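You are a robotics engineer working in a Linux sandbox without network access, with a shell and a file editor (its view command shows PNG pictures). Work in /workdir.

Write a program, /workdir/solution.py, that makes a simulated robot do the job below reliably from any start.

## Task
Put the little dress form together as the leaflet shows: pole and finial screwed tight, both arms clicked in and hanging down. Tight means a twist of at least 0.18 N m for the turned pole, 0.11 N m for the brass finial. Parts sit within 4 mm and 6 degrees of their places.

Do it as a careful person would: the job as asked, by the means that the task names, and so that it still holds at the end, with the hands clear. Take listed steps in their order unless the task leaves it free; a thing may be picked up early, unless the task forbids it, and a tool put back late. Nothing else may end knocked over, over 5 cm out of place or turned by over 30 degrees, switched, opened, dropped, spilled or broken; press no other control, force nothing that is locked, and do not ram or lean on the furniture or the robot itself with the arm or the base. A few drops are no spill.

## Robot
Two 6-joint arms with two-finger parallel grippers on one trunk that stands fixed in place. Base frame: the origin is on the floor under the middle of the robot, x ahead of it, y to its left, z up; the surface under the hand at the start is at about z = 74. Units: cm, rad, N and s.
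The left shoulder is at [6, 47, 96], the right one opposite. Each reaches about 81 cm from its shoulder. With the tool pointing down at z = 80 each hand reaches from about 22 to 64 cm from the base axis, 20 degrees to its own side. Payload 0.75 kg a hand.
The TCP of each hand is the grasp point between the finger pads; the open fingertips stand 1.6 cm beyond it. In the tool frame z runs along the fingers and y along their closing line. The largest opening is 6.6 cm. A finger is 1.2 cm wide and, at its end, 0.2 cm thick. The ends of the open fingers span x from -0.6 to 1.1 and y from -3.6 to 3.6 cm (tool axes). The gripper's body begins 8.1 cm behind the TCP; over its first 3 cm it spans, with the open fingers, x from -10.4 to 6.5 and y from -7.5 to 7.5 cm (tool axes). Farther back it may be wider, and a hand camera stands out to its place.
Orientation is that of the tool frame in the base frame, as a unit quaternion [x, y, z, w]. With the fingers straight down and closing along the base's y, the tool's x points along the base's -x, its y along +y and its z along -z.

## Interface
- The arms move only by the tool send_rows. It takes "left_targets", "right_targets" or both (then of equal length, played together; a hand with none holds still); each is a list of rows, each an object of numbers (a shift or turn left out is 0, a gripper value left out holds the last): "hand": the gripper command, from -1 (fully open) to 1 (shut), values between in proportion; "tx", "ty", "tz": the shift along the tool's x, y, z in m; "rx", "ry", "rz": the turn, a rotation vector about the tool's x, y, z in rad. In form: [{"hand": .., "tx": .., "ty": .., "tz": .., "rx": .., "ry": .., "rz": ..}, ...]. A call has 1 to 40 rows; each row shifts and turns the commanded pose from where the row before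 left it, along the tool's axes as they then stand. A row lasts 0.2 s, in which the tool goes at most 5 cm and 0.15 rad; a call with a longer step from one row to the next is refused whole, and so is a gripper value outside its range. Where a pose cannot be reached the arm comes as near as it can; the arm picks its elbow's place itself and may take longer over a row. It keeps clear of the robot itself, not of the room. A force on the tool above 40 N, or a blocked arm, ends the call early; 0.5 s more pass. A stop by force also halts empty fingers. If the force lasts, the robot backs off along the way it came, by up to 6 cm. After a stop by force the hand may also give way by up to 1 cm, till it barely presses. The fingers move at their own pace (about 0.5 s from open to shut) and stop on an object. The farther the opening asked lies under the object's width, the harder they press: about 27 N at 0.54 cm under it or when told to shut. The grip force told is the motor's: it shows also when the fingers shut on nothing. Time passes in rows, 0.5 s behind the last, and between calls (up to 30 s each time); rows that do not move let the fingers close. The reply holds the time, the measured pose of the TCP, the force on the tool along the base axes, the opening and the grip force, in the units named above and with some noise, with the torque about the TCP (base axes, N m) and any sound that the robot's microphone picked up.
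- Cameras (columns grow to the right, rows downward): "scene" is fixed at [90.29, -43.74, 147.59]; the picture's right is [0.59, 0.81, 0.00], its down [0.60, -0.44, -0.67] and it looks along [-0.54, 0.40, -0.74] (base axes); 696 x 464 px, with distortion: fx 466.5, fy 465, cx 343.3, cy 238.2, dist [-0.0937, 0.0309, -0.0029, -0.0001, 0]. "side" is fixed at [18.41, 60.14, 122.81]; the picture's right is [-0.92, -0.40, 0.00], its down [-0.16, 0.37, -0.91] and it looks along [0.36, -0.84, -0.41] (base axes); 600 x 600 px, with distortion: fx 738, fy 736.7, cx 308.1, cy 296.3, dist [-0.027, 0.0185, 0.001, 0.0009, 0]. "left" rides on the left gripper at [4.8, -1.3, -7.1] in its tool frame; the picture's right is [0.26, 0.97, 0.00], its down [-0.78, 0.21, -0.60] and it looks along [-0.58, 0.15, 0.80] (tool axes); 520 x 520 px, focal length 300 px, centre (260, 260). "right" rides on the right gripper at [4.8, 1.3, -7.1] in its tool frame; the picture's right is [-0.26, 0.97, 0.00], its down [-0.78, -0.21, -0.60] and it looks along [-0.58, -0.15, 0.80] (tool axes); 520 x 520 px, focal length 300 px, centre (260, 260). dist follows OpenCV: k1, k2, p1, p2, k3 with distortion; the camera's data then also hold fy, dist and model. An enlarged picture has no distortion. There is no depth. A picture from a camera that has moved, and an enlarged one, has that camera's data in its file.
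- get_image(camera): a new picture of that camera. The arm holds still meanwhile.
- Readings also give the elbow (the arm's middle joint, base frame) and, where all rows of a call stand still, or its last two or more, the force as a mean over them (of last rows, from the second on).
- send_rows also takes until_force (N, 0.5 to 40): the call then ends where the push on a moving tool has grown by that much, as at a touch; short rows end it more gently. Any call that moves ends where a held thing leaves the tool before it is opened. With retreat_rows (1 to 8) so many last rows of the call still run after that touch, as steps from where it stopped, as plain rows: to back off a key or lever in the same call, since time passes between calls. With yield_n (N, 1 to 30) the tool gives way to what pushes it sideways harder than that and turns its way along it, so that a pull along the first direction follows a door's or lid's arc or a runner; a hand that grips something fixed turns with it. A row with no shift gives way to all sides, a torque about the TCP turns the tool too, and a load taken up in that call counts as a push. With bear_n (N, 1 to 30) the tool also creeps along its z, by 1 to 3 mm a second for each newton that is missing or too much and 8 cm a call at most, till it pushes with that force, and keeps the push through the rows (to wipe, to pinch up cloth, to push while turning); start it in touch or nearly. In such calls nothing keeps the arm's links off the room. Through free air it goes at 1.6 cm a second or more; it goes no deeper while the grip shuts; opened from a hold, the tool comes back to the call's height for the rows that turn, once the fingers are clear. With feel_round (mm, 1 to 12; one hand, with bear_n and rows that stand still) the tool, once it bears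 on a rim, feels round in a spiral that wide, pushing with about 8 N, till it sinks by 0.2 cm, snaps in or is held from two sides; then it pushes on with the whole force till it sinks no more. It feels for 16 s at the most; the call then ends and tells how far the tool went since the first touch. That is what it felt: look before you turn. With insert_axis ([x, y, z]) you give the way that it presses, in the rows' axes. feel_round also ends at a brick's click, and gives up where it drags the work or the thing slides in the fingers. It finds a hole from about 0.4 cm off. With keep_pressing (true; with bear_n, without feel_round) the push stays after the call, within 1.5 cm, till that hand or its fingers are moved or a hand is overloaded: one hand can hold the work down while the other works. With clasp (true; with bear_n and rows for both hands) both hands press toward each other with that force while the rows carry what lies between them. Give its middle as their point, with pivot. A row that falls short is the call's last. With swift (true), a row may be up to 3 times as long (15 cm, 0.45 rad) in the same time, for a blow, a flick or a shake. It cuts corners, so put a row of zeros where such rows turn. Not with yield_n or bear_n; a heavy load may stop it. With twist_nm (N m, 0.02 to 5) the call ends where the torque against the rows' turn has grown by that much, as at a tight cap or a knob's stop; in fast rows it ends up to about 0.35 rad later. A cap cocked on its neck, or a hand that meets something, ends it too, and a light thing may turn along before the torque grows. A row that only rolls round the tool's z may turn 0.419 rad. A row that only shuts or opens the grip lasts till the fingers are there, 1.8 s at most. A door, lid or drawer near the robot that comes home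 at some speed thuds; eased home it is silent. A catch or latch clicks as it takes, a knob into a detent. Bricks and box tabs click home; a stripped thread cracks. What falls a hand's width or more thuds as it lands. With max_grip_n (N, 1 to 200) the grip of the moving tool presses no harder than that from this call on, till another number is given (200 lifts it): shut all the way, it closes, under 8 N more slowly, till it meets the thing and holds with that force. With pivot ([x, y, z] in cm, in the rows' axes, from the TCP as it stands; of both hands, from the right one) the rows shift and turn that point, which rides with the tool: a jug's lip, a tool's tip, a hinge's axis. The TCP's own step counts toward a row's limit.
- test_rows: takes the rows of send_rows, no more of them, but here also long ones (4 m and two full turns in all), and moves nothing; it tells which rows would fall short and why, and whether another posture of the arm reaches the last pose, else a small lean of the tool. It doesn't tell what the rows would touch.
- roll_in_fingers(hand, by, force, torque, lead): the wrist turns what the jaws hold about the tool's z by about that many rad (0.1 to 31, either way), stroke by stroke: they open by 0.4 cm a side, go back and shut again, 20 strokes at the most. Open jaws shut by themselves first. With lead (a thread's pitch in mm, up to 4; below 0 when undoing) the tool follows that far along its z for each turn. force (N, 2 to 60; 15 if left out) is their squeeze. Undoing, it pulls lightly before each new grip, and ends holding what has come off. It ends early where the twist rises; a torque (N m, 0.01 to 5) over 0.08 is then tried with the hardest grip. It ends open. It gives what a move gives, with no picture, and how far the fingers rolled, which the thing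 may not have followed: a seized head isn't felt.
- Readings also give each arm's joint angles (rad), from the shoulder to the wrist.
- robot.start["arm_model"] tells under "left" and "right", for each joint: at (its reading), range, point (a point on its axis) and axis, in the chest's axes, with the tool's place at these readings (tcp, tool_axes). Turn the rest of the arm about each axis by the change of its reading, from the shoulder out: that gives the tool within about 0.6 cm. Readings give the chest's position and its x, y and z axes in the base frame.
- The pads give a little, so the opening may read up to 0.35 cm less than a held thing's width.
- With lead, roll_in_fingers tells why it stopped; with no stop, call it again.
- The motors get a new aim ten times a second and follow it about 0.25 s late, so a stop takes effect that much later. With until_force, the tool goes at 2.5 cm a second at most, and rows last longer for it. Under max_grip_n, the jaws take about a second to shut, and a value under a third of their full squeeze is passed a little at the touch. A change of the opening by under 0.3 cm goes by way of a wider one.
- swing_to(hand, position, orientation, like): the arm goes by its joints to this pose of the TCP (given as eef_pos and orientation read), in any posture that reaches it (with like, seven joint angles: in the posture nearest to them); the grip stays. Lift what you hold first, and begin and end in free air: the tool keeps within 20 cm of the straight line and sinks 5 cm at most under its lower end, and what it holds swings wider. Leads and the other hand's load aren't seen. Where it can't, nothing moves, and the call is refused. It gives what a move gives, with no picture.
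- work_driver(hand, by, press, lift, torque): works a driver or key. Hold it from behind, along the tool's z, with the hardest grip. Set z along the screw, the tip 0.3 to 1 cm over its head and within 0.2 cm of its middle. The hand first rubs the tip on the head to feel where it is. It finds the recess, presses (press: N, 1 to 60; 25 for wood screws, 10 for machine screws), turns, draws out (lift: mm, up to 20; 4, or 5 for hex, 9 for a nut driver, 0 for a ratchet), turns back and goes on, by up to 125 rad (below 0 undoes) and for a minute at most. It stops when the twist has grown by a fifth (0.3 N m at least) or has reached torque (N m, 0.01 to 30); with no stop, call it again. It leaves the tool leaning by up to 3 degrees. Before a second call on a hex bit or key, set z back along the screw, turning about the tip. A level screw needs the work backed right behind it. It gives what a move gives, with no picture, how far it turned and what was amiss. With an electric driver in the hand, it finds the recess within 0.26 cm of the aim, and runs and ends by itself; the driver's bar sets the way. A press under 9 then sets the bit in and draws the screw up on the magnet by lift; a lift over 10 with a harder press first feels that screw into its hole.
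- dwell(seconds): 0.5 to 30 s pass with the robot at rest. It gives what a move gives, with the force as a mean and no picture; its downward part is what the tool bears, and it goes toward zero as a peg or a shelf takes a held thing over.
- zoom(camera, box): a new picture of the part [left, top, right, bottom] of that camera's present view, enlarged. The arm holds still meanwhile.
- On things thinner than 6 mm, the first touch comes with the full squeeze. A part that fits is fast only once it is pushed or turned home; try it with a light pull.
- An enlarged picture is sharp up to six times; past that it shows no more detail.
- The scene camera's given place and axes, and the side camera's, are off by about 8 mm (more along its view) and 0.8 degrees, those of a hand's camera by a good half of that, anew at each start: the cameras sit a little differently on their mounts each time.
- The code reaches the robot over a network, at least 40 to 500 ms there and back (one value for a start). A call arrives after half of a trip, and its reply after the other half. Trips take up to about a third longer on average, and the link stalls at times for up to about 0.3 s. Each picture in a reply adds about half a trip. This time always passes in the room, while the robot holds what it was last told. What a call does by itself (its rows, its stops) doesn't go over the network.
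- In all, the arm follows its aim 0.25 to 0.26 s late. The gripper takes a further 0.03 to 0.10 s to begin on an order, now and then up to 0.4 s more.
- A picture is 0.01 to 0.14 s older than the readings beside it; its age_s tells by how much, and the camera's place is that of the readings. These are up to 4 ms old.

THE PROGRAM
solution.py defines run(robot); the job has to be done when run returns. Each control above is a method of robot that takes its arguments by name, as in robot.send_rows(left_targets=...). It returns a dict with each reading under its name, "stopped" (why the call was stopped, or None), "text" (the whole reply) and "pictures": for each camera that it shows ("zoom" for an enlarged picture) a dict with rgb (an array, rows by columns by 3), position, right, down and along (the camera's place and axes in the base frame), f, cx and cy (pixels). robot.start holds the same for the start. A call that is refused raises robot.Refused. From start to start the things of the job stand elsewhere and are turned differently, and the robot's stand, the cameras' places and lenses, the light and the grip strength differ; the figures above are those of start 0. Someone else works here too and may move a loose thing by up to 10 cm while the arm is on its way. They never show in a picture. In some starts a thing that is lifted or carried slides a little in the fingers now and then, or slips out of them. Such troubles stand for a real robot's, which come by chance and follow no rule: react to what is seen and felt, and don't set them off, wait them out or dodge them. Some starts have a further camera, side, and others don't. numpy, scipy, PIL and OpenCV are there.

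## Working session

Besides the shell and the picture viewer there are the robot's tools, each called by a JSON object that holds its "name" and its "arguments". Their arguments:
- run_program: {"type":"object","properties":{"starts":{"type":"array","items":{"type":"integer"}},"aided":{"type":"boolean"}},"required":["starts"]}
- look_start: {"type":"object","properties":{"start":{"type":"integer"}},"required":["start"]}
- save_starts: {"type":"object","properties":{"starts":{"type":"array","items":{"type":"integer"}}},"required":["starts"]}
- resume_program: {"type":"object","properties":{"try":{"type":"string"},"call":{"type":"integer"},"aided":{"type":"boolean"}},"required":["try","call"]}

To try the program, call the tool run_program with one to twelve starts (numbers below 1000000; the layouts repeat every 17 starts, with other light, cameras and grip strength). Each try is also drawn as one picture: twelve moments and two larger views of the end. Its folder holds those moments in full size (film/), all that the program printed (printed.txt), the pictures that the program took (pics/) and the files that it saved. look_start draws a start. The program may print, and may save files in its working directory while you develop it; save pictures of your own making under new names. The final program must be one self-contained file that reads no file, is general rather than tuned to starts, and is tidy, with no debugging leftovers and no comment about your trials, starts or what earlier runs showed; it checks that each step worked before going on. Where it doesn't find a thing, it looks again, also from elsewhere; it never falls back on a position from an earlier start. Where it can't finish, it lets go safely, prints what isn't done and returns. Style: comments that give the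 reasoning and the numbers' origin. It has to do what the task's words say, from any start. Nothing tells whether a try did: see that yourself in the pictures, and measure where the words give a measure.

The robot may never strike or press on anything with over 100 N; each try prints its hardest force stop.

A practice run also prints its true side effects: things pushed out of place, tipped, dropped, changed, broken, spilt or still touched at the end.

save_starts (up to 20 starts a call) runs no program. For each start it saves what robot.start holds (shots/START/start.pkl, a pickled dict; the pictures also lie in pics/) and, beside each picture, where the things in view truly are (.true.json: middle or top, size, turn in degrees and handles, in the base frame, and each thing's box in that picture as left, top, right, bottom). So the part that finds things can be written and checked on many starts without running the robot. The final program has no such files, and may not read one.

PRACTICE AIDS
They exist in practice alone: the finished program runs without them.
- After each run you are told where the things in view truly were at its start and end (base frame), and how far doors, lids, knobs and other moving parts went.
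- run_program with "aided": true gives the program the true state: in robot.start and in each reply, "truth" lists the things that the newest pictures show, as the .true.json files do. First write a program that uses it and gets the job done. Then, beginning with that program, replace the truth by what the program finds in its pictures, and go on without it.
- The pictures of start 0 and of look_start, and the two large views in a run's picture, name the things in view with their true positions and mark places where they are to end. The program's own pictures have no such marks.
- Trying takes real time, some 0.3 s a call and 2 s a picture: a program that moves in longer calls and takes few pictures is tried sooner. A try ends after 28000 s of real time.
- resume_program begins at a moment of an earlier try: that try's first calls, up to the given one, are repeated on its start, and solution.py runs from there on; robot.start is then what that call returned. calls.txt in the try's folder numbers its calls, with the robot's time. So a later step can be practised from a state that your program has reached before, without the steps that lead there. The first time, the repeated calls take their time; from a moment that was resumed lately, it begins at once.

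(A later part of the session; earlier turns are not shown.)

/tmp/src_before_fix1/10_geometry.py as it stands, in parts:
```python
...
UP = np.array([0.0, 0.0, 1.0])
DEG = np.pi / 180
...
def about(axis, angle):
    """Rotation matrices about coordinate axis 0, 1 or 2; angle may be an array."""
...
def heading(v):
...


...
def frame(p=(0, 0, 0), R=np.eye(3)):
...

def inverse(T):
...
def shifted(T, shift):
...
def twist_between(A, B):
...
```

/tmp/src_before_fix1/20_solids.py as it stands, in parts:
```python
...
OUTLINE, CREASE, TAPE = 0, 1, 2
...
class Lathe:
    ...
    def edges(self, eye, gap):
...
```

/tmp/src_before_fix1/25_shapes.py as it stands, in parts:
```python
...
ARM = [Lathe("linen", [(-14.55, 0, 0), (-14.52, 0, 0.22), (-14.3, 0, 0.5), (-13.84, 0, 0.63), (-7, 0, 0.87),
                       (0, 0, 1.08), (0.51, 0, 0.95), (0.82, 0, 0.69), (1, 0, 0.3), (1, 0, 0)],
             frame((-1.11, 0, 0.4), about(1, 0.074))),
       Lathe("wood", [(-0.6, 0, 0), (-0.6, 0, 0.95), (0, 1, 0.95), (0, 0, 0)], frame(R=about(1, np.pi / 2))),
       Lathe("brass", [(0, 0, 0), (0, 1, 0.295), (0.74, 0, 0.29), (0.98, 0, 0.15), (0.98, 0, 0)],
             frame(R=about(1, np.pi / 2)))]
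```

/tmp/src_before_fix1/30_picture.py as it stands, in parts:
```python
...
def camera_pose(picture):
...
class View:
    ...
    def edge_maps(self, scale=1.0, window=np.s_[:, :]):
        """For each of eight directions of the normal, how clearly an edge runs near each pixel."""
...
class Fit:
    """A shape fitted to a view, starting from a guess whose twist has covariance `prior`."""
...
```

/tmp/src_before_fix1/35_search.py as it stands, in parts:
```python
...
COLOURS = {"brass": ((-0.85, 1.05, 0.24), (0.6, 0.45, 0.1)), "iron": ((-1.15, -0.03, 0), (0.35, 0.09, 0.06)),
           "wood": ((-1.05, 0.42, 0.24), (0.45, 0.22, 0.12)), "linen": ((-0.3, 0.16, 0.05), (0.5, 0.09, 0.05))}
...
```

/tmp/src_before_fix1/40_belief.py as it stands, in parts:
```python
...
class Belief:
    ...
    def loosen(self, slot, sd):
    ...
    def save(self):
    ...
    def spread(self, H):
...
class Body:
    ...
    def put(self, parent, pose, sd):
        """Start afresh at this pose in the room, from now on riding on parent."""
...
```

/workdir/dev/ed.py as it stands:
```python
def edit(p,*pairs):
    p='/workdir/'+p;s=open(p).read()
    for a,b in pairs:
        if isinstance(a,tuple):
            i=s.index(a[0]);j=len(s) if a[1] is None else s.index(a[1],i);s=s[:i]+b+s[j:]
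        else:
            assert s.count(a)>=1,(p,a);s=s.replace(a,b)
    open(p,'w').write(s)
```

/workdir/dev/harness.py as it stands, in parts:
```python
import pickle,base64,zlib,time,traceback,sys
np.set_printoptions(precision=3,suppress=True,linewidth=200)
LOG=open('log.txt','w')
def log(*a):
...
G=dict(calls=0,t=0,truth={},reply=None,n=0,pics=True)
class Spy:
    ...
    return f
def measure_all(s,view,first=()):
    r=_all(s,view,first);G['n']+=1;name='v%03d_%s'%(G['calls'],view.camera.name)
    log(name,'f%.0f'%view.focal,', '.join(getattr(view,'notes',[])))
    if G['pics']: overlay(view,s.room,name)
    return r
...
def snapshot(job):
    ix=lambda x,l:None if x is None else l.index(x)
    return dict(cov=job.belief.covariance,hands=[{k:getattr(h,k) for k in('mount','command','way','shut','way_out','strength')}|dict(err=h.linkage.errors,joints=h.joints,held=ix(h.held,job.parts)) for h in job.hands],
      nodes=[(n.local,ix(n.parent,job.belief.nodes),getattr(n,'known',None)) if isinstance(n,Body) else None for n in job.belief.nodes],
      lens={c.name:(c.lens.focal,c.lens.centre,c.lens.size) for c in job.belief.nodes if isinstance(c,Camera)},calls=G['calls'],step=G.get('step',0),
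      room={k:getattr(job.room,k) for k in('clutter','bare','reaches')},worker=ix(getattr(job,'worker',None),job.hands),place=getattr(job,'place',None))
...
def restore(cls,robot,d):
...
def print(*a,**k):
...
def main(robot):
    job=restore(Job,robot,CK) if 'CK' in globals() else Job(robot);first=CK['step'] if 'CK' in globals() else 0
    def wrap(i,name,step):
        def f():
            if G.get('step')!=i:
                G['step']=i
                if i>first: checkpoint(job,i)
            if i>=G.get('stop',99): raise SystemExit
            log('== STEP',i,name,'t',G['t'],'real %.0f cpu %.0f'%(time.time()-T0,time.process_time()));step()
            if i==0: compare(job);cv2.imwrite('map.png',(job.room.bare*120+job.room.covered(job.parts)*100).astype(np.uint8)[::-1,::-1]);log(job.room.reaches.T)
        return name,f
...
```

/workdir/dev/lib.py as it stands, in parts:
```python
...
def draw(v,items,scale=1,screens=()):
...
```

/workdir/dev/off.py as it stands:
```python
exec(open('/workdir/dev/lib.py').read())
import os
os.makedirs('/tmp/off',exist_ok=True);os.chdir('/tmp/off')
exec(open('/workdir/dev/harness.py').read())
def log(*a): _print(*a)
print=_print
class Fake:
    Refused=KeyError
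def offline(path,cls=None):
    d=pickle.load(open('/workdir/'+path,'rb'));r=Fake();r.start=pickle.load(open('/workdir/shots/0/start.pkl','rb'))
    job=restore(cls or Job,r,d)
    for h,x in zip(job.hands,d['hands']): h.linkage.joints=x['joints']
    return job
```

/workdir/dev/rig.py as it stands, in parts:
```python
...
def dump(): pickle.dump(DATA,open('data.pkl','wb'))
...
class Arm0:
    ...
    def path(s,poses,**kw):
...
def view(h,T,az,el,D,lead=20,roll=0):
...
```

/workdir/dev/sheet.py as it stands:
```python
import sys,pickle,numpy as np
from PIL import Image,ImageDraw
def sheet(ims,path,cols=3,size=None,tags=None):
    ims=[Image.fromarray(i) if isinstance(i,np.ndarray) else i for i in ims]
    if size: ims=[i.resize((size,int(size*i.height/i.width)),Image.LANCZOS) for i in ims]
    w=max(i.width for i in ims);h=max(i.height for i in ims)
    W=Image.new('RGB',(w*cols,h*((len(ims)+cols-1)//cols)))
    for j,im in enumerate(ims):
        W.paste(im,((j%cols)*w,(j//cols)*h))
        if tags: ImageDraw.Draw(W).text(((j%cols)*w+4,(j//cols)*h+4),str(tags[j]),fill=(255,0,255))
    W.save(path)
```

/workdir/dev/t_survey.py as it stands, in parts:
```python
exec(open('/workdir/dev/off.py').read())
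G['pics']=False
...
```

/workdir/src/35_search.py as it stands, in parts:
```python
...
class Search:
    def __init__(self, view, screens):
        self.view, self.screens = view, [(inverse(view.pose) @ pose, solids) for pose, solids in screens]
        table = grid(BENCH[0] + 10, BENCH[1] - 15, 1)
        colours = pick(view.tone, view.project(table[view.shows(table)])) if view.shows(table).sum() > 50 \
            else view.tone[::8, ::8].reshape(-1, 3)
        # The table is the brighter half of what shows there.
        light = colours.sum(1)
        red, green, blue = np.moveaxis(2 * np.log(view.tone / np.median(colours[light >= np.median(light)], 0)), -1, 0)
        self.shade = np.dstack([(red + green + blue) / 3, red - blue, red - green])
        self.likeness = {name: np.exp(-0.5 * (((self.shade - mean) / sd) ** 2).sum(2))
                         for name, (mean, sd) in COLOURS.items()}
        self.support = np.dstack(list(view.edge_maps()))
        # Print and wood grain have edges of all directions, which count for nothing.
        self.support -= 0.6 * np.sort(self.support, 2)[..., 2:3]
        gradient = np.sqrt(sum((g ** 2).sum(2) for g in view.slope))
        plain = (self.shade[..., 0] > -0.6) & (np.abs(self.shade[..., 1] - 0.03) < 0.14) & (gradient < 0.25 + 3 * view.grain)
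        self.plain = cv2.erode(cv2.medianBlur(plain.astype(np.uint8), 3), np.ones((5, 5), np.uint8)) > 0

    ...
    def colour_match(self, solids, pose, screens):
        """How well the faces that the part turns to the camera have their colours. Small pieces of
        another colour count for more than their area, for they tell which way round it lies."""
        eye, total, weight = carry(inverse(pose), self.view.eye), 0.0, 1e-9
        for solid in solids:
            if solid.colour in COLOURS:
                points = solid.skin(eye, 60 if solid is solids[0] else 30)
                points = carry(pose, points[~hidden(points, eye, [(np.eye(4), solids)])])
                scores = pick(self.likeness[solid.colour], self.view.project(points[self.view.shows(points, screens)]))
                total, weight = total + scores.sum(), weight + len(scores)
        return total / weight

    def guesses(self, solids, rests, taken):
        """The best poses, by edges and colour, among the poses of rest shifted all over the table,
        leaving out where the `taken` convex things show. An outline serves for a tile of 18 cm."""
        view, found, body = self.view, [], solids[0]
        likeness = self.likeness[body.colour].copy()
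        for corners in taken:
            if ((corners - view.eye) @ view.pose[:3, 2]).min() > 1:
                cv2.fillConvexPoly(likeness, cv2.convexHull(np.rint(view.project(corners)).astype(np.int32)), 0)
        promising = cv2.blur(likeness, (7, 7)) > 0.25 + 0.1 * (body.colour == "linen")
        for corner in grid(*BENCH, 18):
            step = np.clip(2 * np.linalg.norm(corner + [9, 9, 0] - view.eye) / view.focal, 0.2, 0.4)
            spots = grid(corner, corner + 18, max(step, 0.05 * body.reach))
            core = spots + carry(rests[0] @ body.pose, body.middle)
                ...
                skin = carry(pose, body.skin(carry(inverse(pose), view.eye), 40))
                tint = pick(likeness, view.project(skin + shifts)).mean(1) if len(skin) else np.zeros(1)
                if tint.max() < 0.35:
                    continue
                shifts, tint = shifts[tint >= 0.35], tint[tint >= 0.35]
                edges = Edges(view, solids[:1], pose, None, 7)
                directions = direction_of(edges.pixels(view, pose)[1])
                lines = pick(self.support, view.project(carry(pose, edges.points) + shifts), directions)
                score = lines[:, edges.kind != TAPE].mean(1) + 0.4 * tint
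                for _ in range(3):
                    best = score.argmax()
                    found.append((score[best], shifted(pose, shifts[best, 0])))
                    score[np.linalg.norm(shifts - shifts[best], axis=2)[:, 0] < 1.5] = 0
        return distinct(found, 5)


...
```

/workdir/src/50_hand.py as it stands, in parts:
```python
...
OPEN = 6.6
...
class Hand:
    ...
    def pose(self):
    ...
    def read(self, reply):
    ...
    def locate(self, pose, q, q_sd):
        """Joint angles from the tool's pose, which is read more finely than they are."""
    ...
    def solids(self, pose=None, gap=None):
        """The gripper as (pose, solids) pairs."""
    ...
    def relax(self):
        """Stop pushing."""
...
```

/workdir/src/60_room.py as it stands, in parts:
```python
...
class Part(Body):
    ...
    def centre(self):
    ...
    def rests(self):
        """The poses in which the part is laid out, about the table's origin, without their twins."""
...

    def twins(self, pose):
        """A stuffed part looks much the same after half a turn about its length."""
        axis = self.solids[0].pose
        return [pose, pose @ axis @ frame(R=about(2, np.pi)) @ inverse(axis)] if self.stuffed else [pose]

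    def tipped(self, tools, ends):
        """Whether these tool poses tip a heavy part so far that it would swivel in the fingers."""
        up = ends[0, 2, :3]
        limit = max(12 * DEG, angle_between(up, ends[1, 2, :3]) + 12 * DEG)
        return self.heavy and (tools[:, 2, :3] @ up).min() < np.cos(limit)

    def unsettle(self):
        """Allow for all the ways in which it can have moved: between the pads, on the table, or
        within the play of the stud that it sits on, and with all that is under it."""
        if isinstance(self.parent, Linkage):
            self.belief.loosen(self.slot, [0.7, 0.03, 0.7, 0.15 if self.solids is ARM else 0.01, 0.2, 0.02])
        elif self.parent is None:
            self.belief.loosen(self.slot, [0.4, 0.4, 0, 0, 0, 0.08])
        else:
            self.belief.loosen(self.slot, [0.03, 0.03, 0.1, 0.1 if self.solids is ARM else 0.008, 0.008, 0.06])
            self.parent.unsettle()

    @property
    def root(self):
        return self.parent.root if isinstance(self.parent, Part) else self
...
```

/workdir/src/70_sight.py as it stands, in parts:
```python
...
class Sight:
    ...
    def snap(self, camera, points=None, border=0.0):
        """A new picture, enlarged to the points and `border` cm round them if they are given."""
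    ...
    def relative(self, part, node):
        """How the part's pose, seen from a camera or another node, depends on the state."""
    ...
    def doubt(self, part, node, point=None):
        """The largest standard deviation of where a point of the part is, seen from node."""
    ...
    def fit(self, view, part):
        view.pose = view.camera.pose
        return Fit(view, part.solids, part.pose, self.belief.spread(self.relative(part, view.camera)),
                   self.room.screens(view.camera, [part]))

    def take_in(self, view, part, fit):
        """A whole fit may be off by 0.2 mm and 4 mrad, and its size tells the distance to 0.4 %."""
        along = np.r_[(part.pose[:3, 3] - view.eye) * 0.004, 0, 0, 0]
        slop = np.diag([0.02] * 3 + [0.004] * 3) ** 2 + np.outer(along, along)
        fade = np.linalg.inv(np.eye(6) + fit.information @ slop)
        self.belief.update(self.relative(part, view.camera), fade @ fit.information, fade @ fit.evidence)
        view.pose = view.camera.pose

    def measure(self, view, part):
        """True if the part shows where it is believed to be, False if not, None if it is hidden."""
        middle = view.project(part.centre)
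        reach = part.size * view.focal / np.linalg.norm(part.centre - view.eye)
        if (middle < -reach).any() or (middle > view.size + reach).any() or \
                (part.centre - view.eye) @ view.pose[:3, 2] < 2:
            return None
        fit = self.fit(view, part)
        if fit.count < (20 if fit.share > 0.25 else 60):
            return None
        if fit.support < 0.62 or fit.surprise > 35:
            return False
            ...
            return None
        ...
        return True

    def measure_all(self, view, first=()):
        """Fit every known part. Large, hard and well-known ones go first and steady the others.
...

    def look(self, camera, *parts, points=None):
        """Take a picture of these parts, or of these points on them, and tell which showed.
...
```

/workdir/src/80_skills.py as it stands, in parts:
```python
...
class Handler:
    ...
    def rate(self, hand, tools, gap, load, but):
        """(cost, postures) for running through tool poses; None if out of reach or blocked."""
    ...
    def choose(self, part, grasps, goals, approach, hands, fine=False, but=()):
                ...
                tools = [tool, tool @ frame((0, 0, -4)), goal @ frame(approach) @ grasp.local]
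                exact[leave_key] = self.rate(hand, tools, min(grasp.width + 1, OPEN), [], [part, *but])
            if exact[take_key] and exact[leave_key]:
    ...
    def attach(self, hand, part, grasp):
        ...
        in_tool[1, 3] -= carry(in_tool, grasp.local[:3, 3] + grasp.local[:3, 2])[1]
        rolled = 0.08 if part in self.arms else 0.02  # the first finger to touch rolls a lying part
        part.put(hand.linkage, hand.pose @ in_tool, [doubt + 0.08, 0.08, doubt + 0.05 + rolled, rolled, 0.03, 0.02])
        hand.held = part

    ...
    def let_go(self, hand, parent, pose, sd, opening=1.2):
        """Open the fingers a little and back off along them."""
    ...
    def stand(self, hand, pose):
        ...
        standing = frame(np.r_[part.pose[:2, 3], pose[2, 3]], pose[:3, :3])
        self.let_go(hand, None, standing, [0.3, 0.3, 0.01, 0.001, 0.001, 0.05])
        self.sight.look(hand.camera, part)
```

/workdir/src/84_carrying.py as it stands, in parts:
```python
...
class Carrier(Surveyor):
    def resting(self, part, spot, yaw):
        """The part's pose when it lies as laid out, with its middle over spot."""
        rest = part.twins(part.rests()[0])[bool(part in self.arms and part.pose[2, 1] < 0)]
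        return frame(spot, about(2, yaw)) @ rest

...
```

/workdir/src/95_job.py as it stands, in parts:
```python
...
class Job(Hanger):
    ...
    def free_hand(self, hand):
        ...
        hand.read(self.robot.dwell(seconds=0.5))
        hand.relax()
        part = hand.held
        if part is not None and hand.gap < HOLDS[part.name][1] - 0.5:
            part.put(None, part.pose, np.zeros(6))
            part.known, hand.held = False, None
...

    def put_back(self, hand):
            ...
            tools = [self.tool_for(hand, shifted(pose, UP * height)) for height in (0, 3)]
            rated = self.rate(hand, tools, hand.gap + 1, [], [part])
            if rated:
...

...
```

View /tmp/s.png

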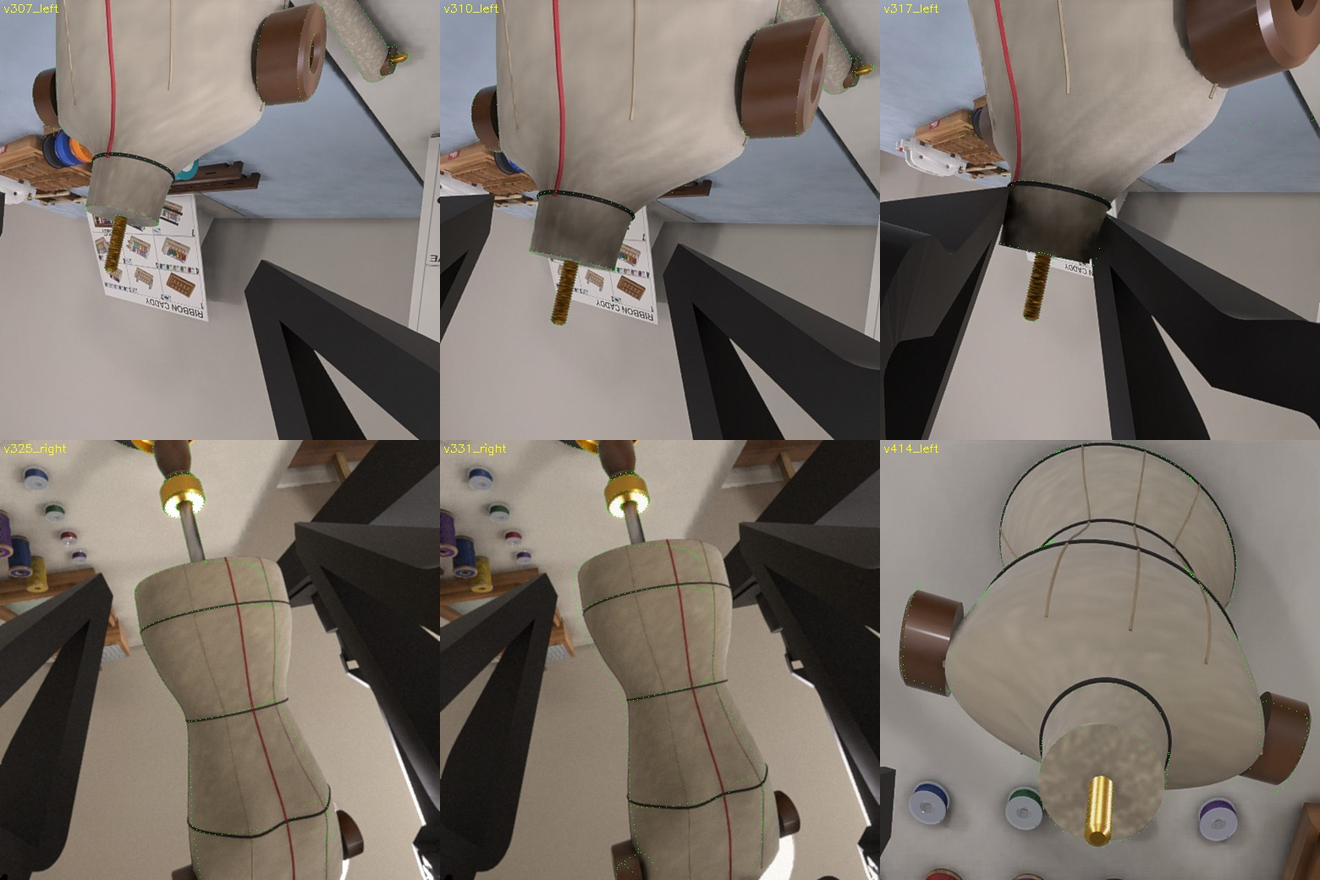

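```bash
cd /workdir; python3 - <<'EOF'
exec(open('dev/ed.py').read())
edit('src/35_search.py',
(('''        self.shade = np.dstack''','''        # Print and wood grain'''),'''        shade = np.dstack([(red + green + blue) / 3, red - blue, red - green])
        self.likeness = {name: np.exp(-0.5 * (((shade - mean) / sd) ** 2).sum(2)).astype(np.float16)
                         for name, (mean, sd) in COLOURS.items()}
        support = np.dstack(list(view.edge_maps()))
'''),
('''        self.support -= 0.6 * np.sort(self.support, 2)[..., 2:3]
''','''        self.support = (support - 0.6 * np.sort(support, 2)[..., 2:3]).astype(np.float16)
'''),
('''(self.shade[..., 0] > -0.6) & (np.abs(self.shade[..., 1] - 0.03) < 0.14)''','''(shade[..., 0] > -0.6) & (np.abs(shade[..., 1] - 0.03) < 0.14)'''),
('total + scores.sum(),','total + scores.sum(dtype=float),'),
('self.likeness[body.colour].copy()','self.likeness[body.colour].astype(np.float32)'),
('lines[:, edges.kind != TAPE].mean(1)','lines[:, edges.kind != TAPE].mean(1, np.float32)'))
edit('src/60_room.py',
(('''    def twins(self, pose):''','''    def tipped('''),'''    def spun(self, pose, angle):
        """The pose after a turn about the part's length."""
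        return pose @ self.solids[0].pose @ frame(R=about(2, angle)) @ inverse(self.solids[0].pose)

    def twins(self, pose):
        """A stuffed part looks much the same after half a turn about its length."""
        return [pose, self.spun(pose, np.pi)] if self.stuffed else [pose]

    def loosen_spin(self, sd):
        twist = twist_between(self.local, self.spun(self.local, 0.01)) * 100 * sd * self.stuffed
        self.belief.covariance[np.ix_(self.slot, self.slot)] += np.outer(twist, twist)

'''),
('''            self.belief.loosen(self.slot, [0.7, 0.03, 0.7, 0.15 if self.solids is ARM else 0.01, 0.2, 0.02])
''','''            self.belief.loosen(self.slot, [0.7, 0.03, 0.7, 0.01, 0.2, 0.02])
'''),
('''            self.parent.unsettle()
''','''            self.parent.unsettle()
        if self.solids is not ARM or not isinstance(self.parent, Part):
            self.loosen_spin(0.25)
'''))
edit('src/70_sight.py',
('''    def take_in(self''','''    def best_spin(self, view, part):
        """A fit finds a stuffed part's turn about its length only from within 0.1 rad or so.
        Where that is less certain, this tries one after the other for the most edges matched."""
        prior = self.belief.spread(self.relative(part, view.camera))
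        spin = np.r_[0, 0, 0, (part.pose @ part.solids[0].pose)[:3, 2]]
        sd = np.sqrt(spin @ prior @ spin)
        if not part.stuffed or sd < 0.12:
            return 0.0
        prior = prior - np.outer(prior @ spin, prior @ spin) / (sd ** 2 + 0.08 ** 2)
        screens, steps = self.room.screens(view.camera, [part]), min(int(2.8 * sd / 0.2), 15)

        def merit(angle):
            fit = Fit(view, part.solids, part.spun(part.pose, angle), prior, screens)
            return fit.count * (fit.support - 0.55) - 1.5 * (angle / sd) ** 2

        return max(np.arange(-steps, steps + 1) * 0.2, key=merit)

    def take_in(self'''),
(('''        fit = self.fit(view, part)
        if fit.count <''','''    def measure_all'''),'''        view.pose, before = view.camera.pose, part.local
        part.local = part.spun(before, self.best_spin(view, part))
        fit = self.fit(view, part)
        verdict = bool(fit.support >= 0.62 and fit.surprise <= 35) if fit.count >= (20 if fit.share > 0.25 else 60) else None
        # Where the search was wide, a partial match may well be something else.
        if verdict and self.doubt(part, view.camera) > 0.3 * part.girth and (fit.share < 0.7 or fit.support < 0.75):
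            verdict = None
        if verdict:
            self.take_in(view, part, fit)
        else:
            part.local = before
        return verdict

'''),
('''        view.pose = view.camera.pose
        return Fit(view''','''        return Fit(view'''))
edit('src/80_skills.py',
(('''        rolled = 0.08 if part in self.arms''','''        hand.held = part'''),'''        part.put(hand.linkage, hand.pose @ in_tool, [doubt + 0.08, 0.08, doubt + 0.08, 0.02, 0.03, 0.02])
        part.loosen_spin(0.25)  # closing fingers can roll it
'''),
('''        self.let_go(hand, None, standing, [0.3, 0.3, 0.01, 0.001, 0.001, 0.05])
''','''        hand.relax()
        self.let_go(hand, None, standing, [0.3, 0.3, 0.01, 0.001, 0.001, 0.05], 2.2)
        part.loosen_spin(0.5 if part in self.arms else 0.15)
'''),
('''self.rate(hand, tools, min(grasp.width + 1, OPEN), [], [part, *but])''','''self.rate(hand, tools, grasp.gap, [], [part, *but])'''))
edit('src/84_carrying.py',
('''        rest = part.twins(part.rests()[0])[bool(part in self.arms and part.pose[2, 1] < 0)]
''','''        upward = -part.local[2, :3] if isinstance(part.parent, Linkage) else part.pose[2, :3]
        rest = part.twins(part.rests()[0])[bool(part in self.arms and upward[1] < 0)]
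'''))
edit('src/95_job.py',('self.rate(hand, tools, hand.gap + 1, [], [part])','self.rate(hand, tools, min(hand.gap + 2.2, OPEN), [], [part])'))
edit('dev/harness.py',("LOG=open(","cv2.setNumThreads(1)\nLOG=open("),
("def measure_all(s,view,first=()):\n","_bs=Sight.best_spin\ndef bs(s,view,part):\n    a=_bs(s,view,part)\n    if a: view.notes=getattr(view,'notes',[])+['SPIN %.1f'%a]\n    return a\nSight.best_spin=bs\ndef measure_all(s,view,first=()):\n    view.notes=[]\n"))
EOF
ls runs/035_start7/pics | sed -n '200,206p'; cat runs/035_start7/pics/$(ls runs/035_start7/pics | grep '^317.*json' | head -1) | cut -c1-600 | tr -d '\n ' ; echo; python3 -c "
import threadpoolctl" ; grep -n "^317\|^316" runs/035_start7/calls.txt
```

```text
456_zoom.png
461_zoom.json
461_zoom.png
463_zoom.json
463_zoom.png
465_zoom.json
465_zoom.png

316:316 834.1 s send_rows
317:317 834.5 s zoomcat: runs/035_start7/pics/: Is a directory
Traceback (most recent call last):
  File "<string>", line 2, in <module>
    import threadpoolctl
ModuleNotFoundError: No module named 'threadpoolctl'
```

```bash
cd /workdir; ls runs/035_start7/pics | wc -l; ls runs/035_start7/pics | grep -v json | tr '\n' ' ' | cut -c1-1500; echo; cat runs/035_start7/pics/456_zoom.json | tr -d '\n ' | cut -c1-500; echo; grep -h "^[0-9]* v[0-9]" runs/035_start7/log.txt | awk '{print $1}' | uniq | tr '\n' ' ' | cut -c1-900; cat dev/lib.py
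```

```text
348
000_left.png 000_right.png 000_scene.png 000_side.png 006_zoom.png 007_zoom.png 010_left.png 012_left.png 016_right.png 020_right.png 023_right.png 026_right.png 030_right.png 033_right.png 036_right.png 040_left.png 042_left.png 045_left.png 047_left.png 050_left.png 054_right.png 056_right.png 062_zoom.png 066_zoom.png 075_zoom.png 079_zoom.png 089_zoom.png 092_zoom.png 095_zoom.png 102_zoom.png 104_zoom.png 114_zoom.png 118_zoom.png 121_zoom.png 127_zoom.png 130_zoom.png 132_zoom.png 135_zoom.png 141_zoom.png 145_zoom.png 154_zoom.png 158_zoom.png 162_zoom.png 166_zoom.png 169_zoom.png 176_left.png 179_left.png 181_zoom.png 184_zoom.png 193_zoom.png 195_zoom.png 199_zoom.png 203_zoom.png 207_left.png 215_left.png 223_left.png 232_left.png 240_left.png 248_left.png 266_left.png 283_zoom.png 289_zoom.png 293_zoom.png 298_zoom.png 300_zoom.png 304_zoom.png 307_zoom.png 316_zoom.png 331_zoom.png 332_zoom.png 337_zoom.png 341_zoom.png 344_zoom.png 351_zoom.png 355_zoom.png 357_right.png 360_zoom.png 366_zoom.png 367_zoom.png 370_right.png 378_zoom.png 379_zoom.png 382_right.png 390_zoom.png 391_zoom.png 394_right.png 401_zoom.png 402_zoom.png 405_zoom.png 413_zoom.png 416_zoom.png 422_zoom.png 423_zoom.png 431_zoom.png 440_zoom.png 447_zoom.png 448_zoom.png 450_left.png 452_zoom.png 456_zoom.png 461_zoom.png 463_zoom.png 465_zoom.png 468_zoom.png 479_zoom.png 491_right.png 495_right.png 499_zoom.png 502_zoom.png 508_zoom.png 511_zoom.png 513_zoom.png 516_zoom.png 526_zoom.png 5

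{"position":[32.47,33.28,102.18],"right":[-0.2834,0.958,-0.0441],"down":[0.6669,0.2298,0.7088],"along":[0.6892,0.1714,-0.704],"f":600.1,"cx":250.0,"cy":520.0,"age_s":0.03}

5 6 8 10 13 15 17 19 21 23 25 28 30 32 34 36 39 41 45 49 57 60 70 72 75 81 83 93 96 99 105 107 109 112 118 121 130 134 138 141 144 151 153 155 158 167 169 173 176 180 187 195 203 211 218 235 252 257 261 266 268 271 274 283 298 299 303 307 310 317 320 322 325 331 332 335 343 344 347 354 355 358 365 366 369 377 380 386 387 394 403 409 410 412 414 418 423 425 427 430 440 452 456 460 463 468 471 473 476 486 490 494 497 501 507 510 520 523 527 532 535 537 540 549 553 557 561 565 571 576 584 592 599 607 615 623 631 653 657 662 667 670 675 678 682 688 691 692 695 696 700 701 706 707 713 719 724 728 730 734 741 746 747 750 751 755 756 761 762 768 
import sys,pickle,time,glob,json
sys.path.insert(0,'/workdir/dev')
from sheet import sheet
for _f in sorted(glob.glob('/workdir/src/*.py')): exec(compile(open(_f).read(),_f,'exec'))
np.set_printoptions(precision=3,suppress=True,linewidth=200)
def draw(v,items,scale=1,screens=()):
    im=cv2.resize(v.rgb,None,fx=scale,fy=scale,interpolation=cv2.INTER_CUBIC)
    for k,(pose,solids) in enumerate(items):
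        e=Edges(v,solids,pose,[o for j,o in enumerate(items) if j!=k]+list(screens))
        for u,kind in zip(e.pixels(v,pose)[0],e.kind):
            x,y=np.round((u+0.5)*scale-0.5).astype(int); c=[(0,255,0),(0,255,255),(255,0,255)][int(kind)]
            im[y:y+min(scale,2),x:x+min(scale,2)]=c
    return im
```

```bash
cd /workdir; cat >> dev/off.py <<'EOF'
def picture_of(run,call):
    d='/workdir/runs/'+run;calls=sorted(int(os.path.basename(f)[1:].split('_')[0]) for f in glob.glob(d+'/v[0-9]*.jpg'))
    f=sorted((f for f in glob.glob(d+'/pics/*.png') if not os.path.basename(f).startswith('000')),key=lambda f:int(os.path.basename(f).split('_')[0]))[calls.index(call)]
    p=json.load(open(f[:-4]+'.json'));p['rgb']=cv2.imread(f)[:,:,::-1].copy();return p
def show_to(job,p):
    job.robot.robot.get_image=lambda camera:dict(pictures={camera:p});job.robot.robot.zoom=lambda camera,box:dict(pictures={'zoom':p})
def replay(run,call):
    """the job as it was before this picture was measured"""
    job=offline('runs/%s/st/%d.pkl'%(run,call));d=pickle.load(open('/workdir/runs/%s/st/%d.pkl'%(run,call),'rb'))
    for h,x in zip(job.hands,d['hands']): h.gap=x['gap']
    show_to(job,picture_of(run,call));cam=[c for c in job.belief.nodes if isinstance(c,Camera) and c.name==d['camera']][0]
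    return job,cam,[job.parts[i] for i in d['first']]
EOF
python3 - <<'EOF'
exec(open('/workdir/dev/ed.py').read())
edit('dev/harness.py',
("    view.notes=[]\n","    view.notes=[]\n    if 'job' in G and not os.path.exists('st/%d.pkl'%G['calls']):\n        os.makedirs('st',exist_ok=True);pickle.dump(snapshot(G['job'])|dict(camera=view.camera.name,first=[s.room.parts.index(p) for p in first]),open('st/%d.pkl'%G['calls'],'wb'))\n"),
("import pickle,","import os,pickle,"),("dict(err=h.linkage.errors,","dict(gap=h.gap,err=h.linkage.errors,"),
("    def wrap(i,name,step):","    G['job']=job\n    def wrap(i,name,step):"))
EOF
cat > /tmp/t1.py <<'EOF'
exec(open('/workdir/dev/off.py').read())
def setj(h,q,p):
    h.linkage.joints=np.array(q)
    for _ in range(5): h.locate(camera_pose(p)@inverse(h.mount),h.joints,.3)
job=offline('runs/035_start7/ck_5.pkl');p=picture_of('035_start7',317);show_to(job,p);setj(job.left,[-1.31,.75,1.08,.74,.4,-.86],p);job.left.gap=2.7
t=job.torso;t.put(None,shifted(t.pose,UP*2.87),[.2,.2,.2,.02,.02,.02]);t.loosen_spin(.25);y=heading(t.pose[:3,0]);G['calls']=1
t0=time.time();print(job.sight.look(job.left.camera,t),(heading(t.pose[:3,0])-y)/DEG,time.time()-t0)
job=offline('runs/035_start9/ck_8.pkl');p=picture_of('035_start9',525);show_to(job,p);setj(job.right,[.85,.97,1.01,.2,1.27,-1.93],p);job.right.gap=2.7
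a=min(job.arms,key=lambda a:a.centre[1])
for tw in (0,1):
  for yaw in (-27,153):
    a.put(None,frame([41.65,-5.4,74],about(2,yaw*DEG))@a.twins(a.rests()[0])[tw],[.3,.3,.01,.001,.001,.05]);a.loosen_spin(.5);G['calls']+=1
    s=job.belief.save();print(job.sight.look(job.right.camera,a),'peg elev',np.arcsin(a.pose[2,0])/DEG,a.centre);job.belief.restore(s)
EOF
python3 /tmp/t1.py
```

```text
v001_left f389 SPIN 0.4, torso 0.85/3/0.4 d[-0.26 -0.25 -0.12]
[True] 21.553960140442395 0.8078618049621582
v500_right f431 SPIN -1.0, arm 0.62/5/0.9 d[ 0.1   0.7  -0.44]
v500_right f431 SPIN -0.8, arm 0.60/5/0.9 d[0.03 1.08 0.11]
[False] peg elev -3.5075056616856436e-15 [41.98  -4.753 74.85 ]
v501_right f431 arm 0.47/1/0.6 d[0.07 0.29 0.39]
v501_right f431 SPIN 0.2, arm 0.54/2/0.6 d[0.3  0.56 0.18]
[False] peg elev -3.5075056616856436e-15 [41.32  -6.047 74.85 ]
v502_right f431 SPIN 0.4, arm 0.60/9/0.8 d[-0.09  0.98  0.08]
v502_right f431 SPIN 0.4, arm 0.69/3/0.8 d[ 0.2   0.65 -0.13]
[False] peg elev 0.1858600856840611 [41.419 -6.089 74.853]
v503_right f431 arm 0.52/12/0.8 d[ 0.33  1.02 -0.52]
v503_right f431 SPIN 0.4, arm 0.56/9/0.8 d[ 1.37  0.68 -0.24]
[False] peg elev 0.1858600856840611 [41.881 -4.711 74.853]
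```

```bash
cd /workdir; cat > /tmp/t1.py <<'EOF'
exec(open('/workdir/dev/off.py').read())
def setj(h,q,p):
    h.linkage.joints=np.array(q)
    for _ in range(5): h.locate(camera_pose(p)@inverse(h.mount),h.joints,.3)
job=offline('runs/035_start9/ck_8.pkl');p=picture_of('035_start9',525);show_to(job,p);setj(job.right,[.85,.97,1.01,.2,1.27,-1.93],p);job.right.gap=2.7
print(job.right.pose[:3,3])
a=min(job.arms,key=lambda a:a.centre[1]);ims=[]
v=job.sight.snap(job.right.camera)
for yaw in (-27,-30,-33):
    a.put(None,frame([41.65,-5.4,74],about(2,yaw*DEG))@a.twins(a.rests()[0])[0],[.3,.3,.01,.001,.001,.05])
    prior=job.belief.spread(job.sight.relative(a,v.camera))
    for ang in (0,-.6,-1,-1.2):
        f=Fit(v,a.solids,a.spun(a.pose,ang),prior,job.room.screens(v.camera,[a]));print(yaw,ang,f.count,'%.2f'%f.support,f.twist)
        if yaw==-27 and ang==-1: ims+=[draw(v,[(a.spun(a.pose,ang),a.solids)],2),draw(v,[(f.pose,a.solids)],2)]
sheet(ims,'/tmp/s.png',2,600)
EOF
python3 /tmp/t1.py
```

```text
[42.633 -4.868 80.079]
-27 0 234 0.61 [ 0.424  0.862  0.014  0.    -0.    -0.093]
-27 -0.6 143 0.47 [-0.336 -0.187 -0.002 -0.     0.     0.02 ]
-27 -1 205 0.64 [ 0.345  0.66   0.005  0.    -0.    -0.112]
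-27 -1.2 197 0.70 [ 0.456  0.473 -0.003  0.    -0.    -0.124]
-30 0 218 0.68 [ 0.572  0.618  0.009  0.    -0.001 -0.085]
-30 -0.6 203 0.69 [ 0.72   0.515 -0.     0.    -0.001 -0.089]
-30 -1 198 0.70 [ 0.55   0.637  0.005  0.    -0.001 -0.085]
-30 -1.2 197 0.69 [ 0.587  0.579  0.     0.    -0.001 -0.088]
-33 0 169 0.60 [-0.1   -0.135 -0.    -0.     0.     0.037]
-33 -0.6 160 0.60 [-0.094 -0.133 -0.    -0.     0.     0.038]
-33 -1 153 0.58 [-0.082 -0.135  0.001 -0.     0.     0.038]
-33 -1.2 150 0.61 [-0.103 -0.133  0.004 -0.     0.     0.038]
```

View /tmp/s.png

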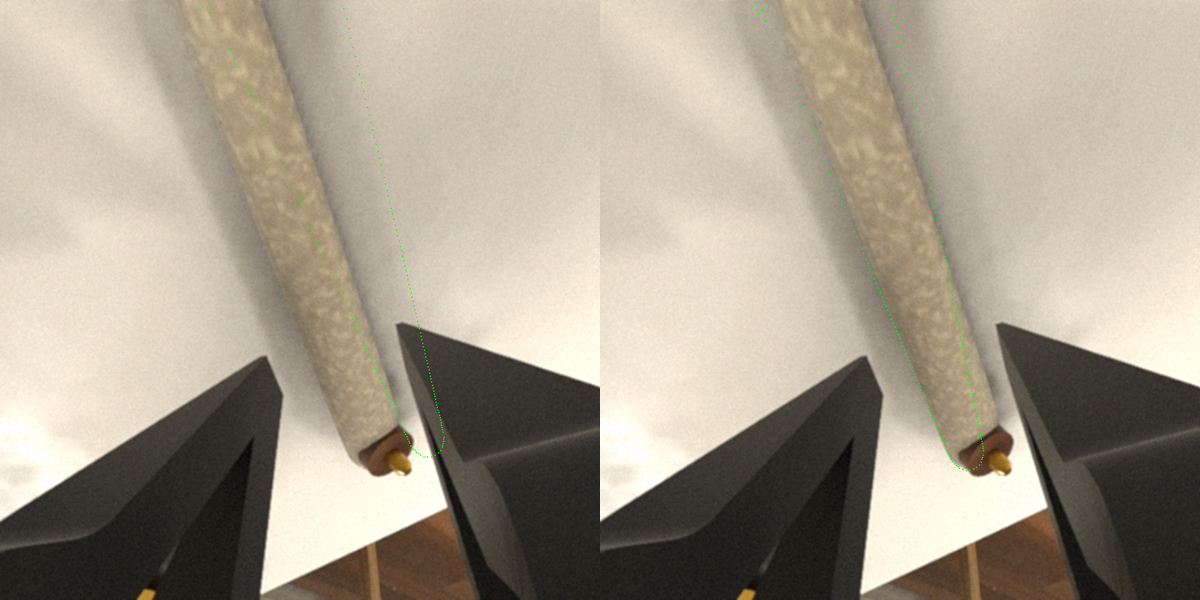

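```bash
cd /workdir; sed -i '/^for yaw in/,$d' /tmp/t1.py; cat >> /tmp/t1.py <<'EOF'
for tw in (0,1):
  for c in ([42.0,-5.2,74],[42.4,-4.8,74]):
    a.put(None,frame(c,about(2,149*DEG))@a.twins(a.rests()[0])[tw],[.3,.3,.01,.001,.001,.05]);a.loosen_spin(.5);G['calls']+=1
    s=job.belief.save();print(job.sight.look(job.right.camera,a),'peg elev',np.arcsin(a.pose[2,0])/DEG,a.centre,heading(a.pose[:3,2])/DEG);job.belief.restore(s)
EOF
python3 /tmp/t1.py
```

```text
[42.633 -4.868 80.079]
v500_right f431 SPIN 1.2, arm 0.70/4/0.9 d[ 0.34  0.45 -0.49]
[None] peg elev -3.5075056616856436e-15 [41.626 -5.823 74.85 ] 149.0
v501_right f431 SPIN 1.0, arm 0.86/7/0.9 d[ 0.17  0.49 -0.11]
[True] peg elev 59.968963220351746 [42.33  -4.756 75.504] 151.43455761934206
v502_right f431 SPIN 1.2, arm 0.82/5/0.8 d[ 0.15  0.68 -0.28]
[True] peg elev -83.03128535765174 [42.231 -4.286 73.857] 154.0203887617516
v503_right f431 SPIN 0.8, arm 0.80/2/0.8 d[-0.27  0.26 -0.35]
[True] peg elev -64.81532163126904 [42.455 -3.967 74.011] 155.6266381729176
```

```bash
cd /workdir; for s in 3 7 8 9; do echo S$s; grep -h "roll1 \|>> regrip\|torque grew" runs/035_start$s/log.txt | grep -B1 -A0 "roll1 " | awk '/roll1/{printf "%s/%s ",$(NF-2),$NF} /TEXT/{printf "| "}'; echo; done; sed -n '/STEP 3/,/STEP 4/p' runs/035_start7/log.txt | grep "roll[0-9]\|grip1" | tail -32 | grep -v "roll1 " | cut -c1-110
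```

```text
S3
| 6.5/0.2 6.1/0.17 7.0/0.2 6.3/0.23 6.1/0.27 6.4/0.25 6.4/0.31 6.0/0.27 | 6.2/0.16 7.2/0.2 -0.1/0.26 5.7/0.28 0.7/0.22 3.4/0.27 5.7/0.24 -0.6/0.26 -1.0/-0.03 
S7
| 7.4/0.19 7.8/0.22 7.0/0.22 6.9/0.3 6.5/0.31 6.9/0.28 6.9/0.25 8.5/0.21 | 4.8/0.1 7.4/0.33 5.4/0.43 6.0/0.46 4.7/0.51 4.2/0.51 4.9/0.45 4.2/0.42 | 7.3/0.17 8.0/0.22 8.0/0.25 6.5/0.22 8.2/0.22 5.7/0.27 5.6/0.28 6.8/0.27 0.9/0.1 
S8
| 9.3/0.2 6.8/0.19 8.7/0.23 8.5/0.3 6.8/0.34 6.6/0.38 7.4/0.35 4.6/0.29 | 6.6/0.21 5.5/0.18 6.1/0.17 3.6/0.16 5.9/0.24 2.6/0.2 2.9/0.19 2.9/0.18 -1.8/-0.06 
S9
| 7.7/0.13 6.8/0.18 6.2/0.23 5.8/0.23 6.8/0.27 5.9/0.28 6.5/0.34 5.6/0.38 | 3.9/0.23 5.2/0.22 2.0/0.2 2.6/0.28 2.2/0.29 1.5/0.26 1.1/0.3 1.1/0.27 0.3/-0.04 0.4/0.05 0.4/-0.01 -0.1/-0.07 
202  l roll14 38.77 17.64 81.55 F -2 2 1.0 Mz -0.09 q [-0.72  0.53  1.67 -0.01  0.97 -2.88]
206  l grip1 38.90 17.64 81.56 F 0 -0 0.7 gap 2.46 33.1
208  l roll14 39.01 17.69 81.48 F -3 0 0.4 Mz 0.12 q [-0.72  0.53  1.67 -0.01  0.96  2.63]
209  l grip1 39.03 17.67 81.48 F -1 0 0.2 gap 3.56 0.0
210  l roll14 39.01 17.70 81.51 F -2 1 0.3 Mz -0.06 q [-0.72  0.53  1.67 -0.01  0.97 -2.89]
213  l grip1 38.96 17.63 81.54 F -1 0 0.0 gap 2.44 32.9
215  l roll14 38.99 17.66 81.42 F -2 1 0.4 Mz 0.08 q [-0.72  0.53  1.67 -0.02  0.97  2.64]
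216  l grip1 39.02 17.64 81.46 F -2 2 1.2 gap 3.54 0.1
217  l roll14 39.18 17.57 81.52 F -2 1 1.6 Mz -0.06 q [-0.72  0.53  1.66 -0.02  0.96 -2.89]
220  l grip1 38.96 17.59 81.54 F -2 2 -0.7 gap 2.46 33.0
222  l roll14 38.86 17.66 81.50 F -1 1 -0.2 Mz -0.25 q [-0.72  0.53  1.66 -0.01  0.98 -0.45]
233  l grip1 38.96 17.55 81.51 F 1 -0 0.2 gap 3.63 0.0
234  l roll7 39.05 17.60 81.51 F 1 1 0.1 Mz -0.06
236  l grip1 38.97 17.60 81.51 F 1 -1 0.7 gap 2.44 33.2
238  l roll14 38.99 17.54 81.50 F 1 1 -0.4 Mz -0.18 q [-0.72  0.53  1.66 -0.01  0.97 -2.79]
249  l grip1 39.02 17.41 81.49 F -0 1 -0.5 gap 4.05 0.1
```

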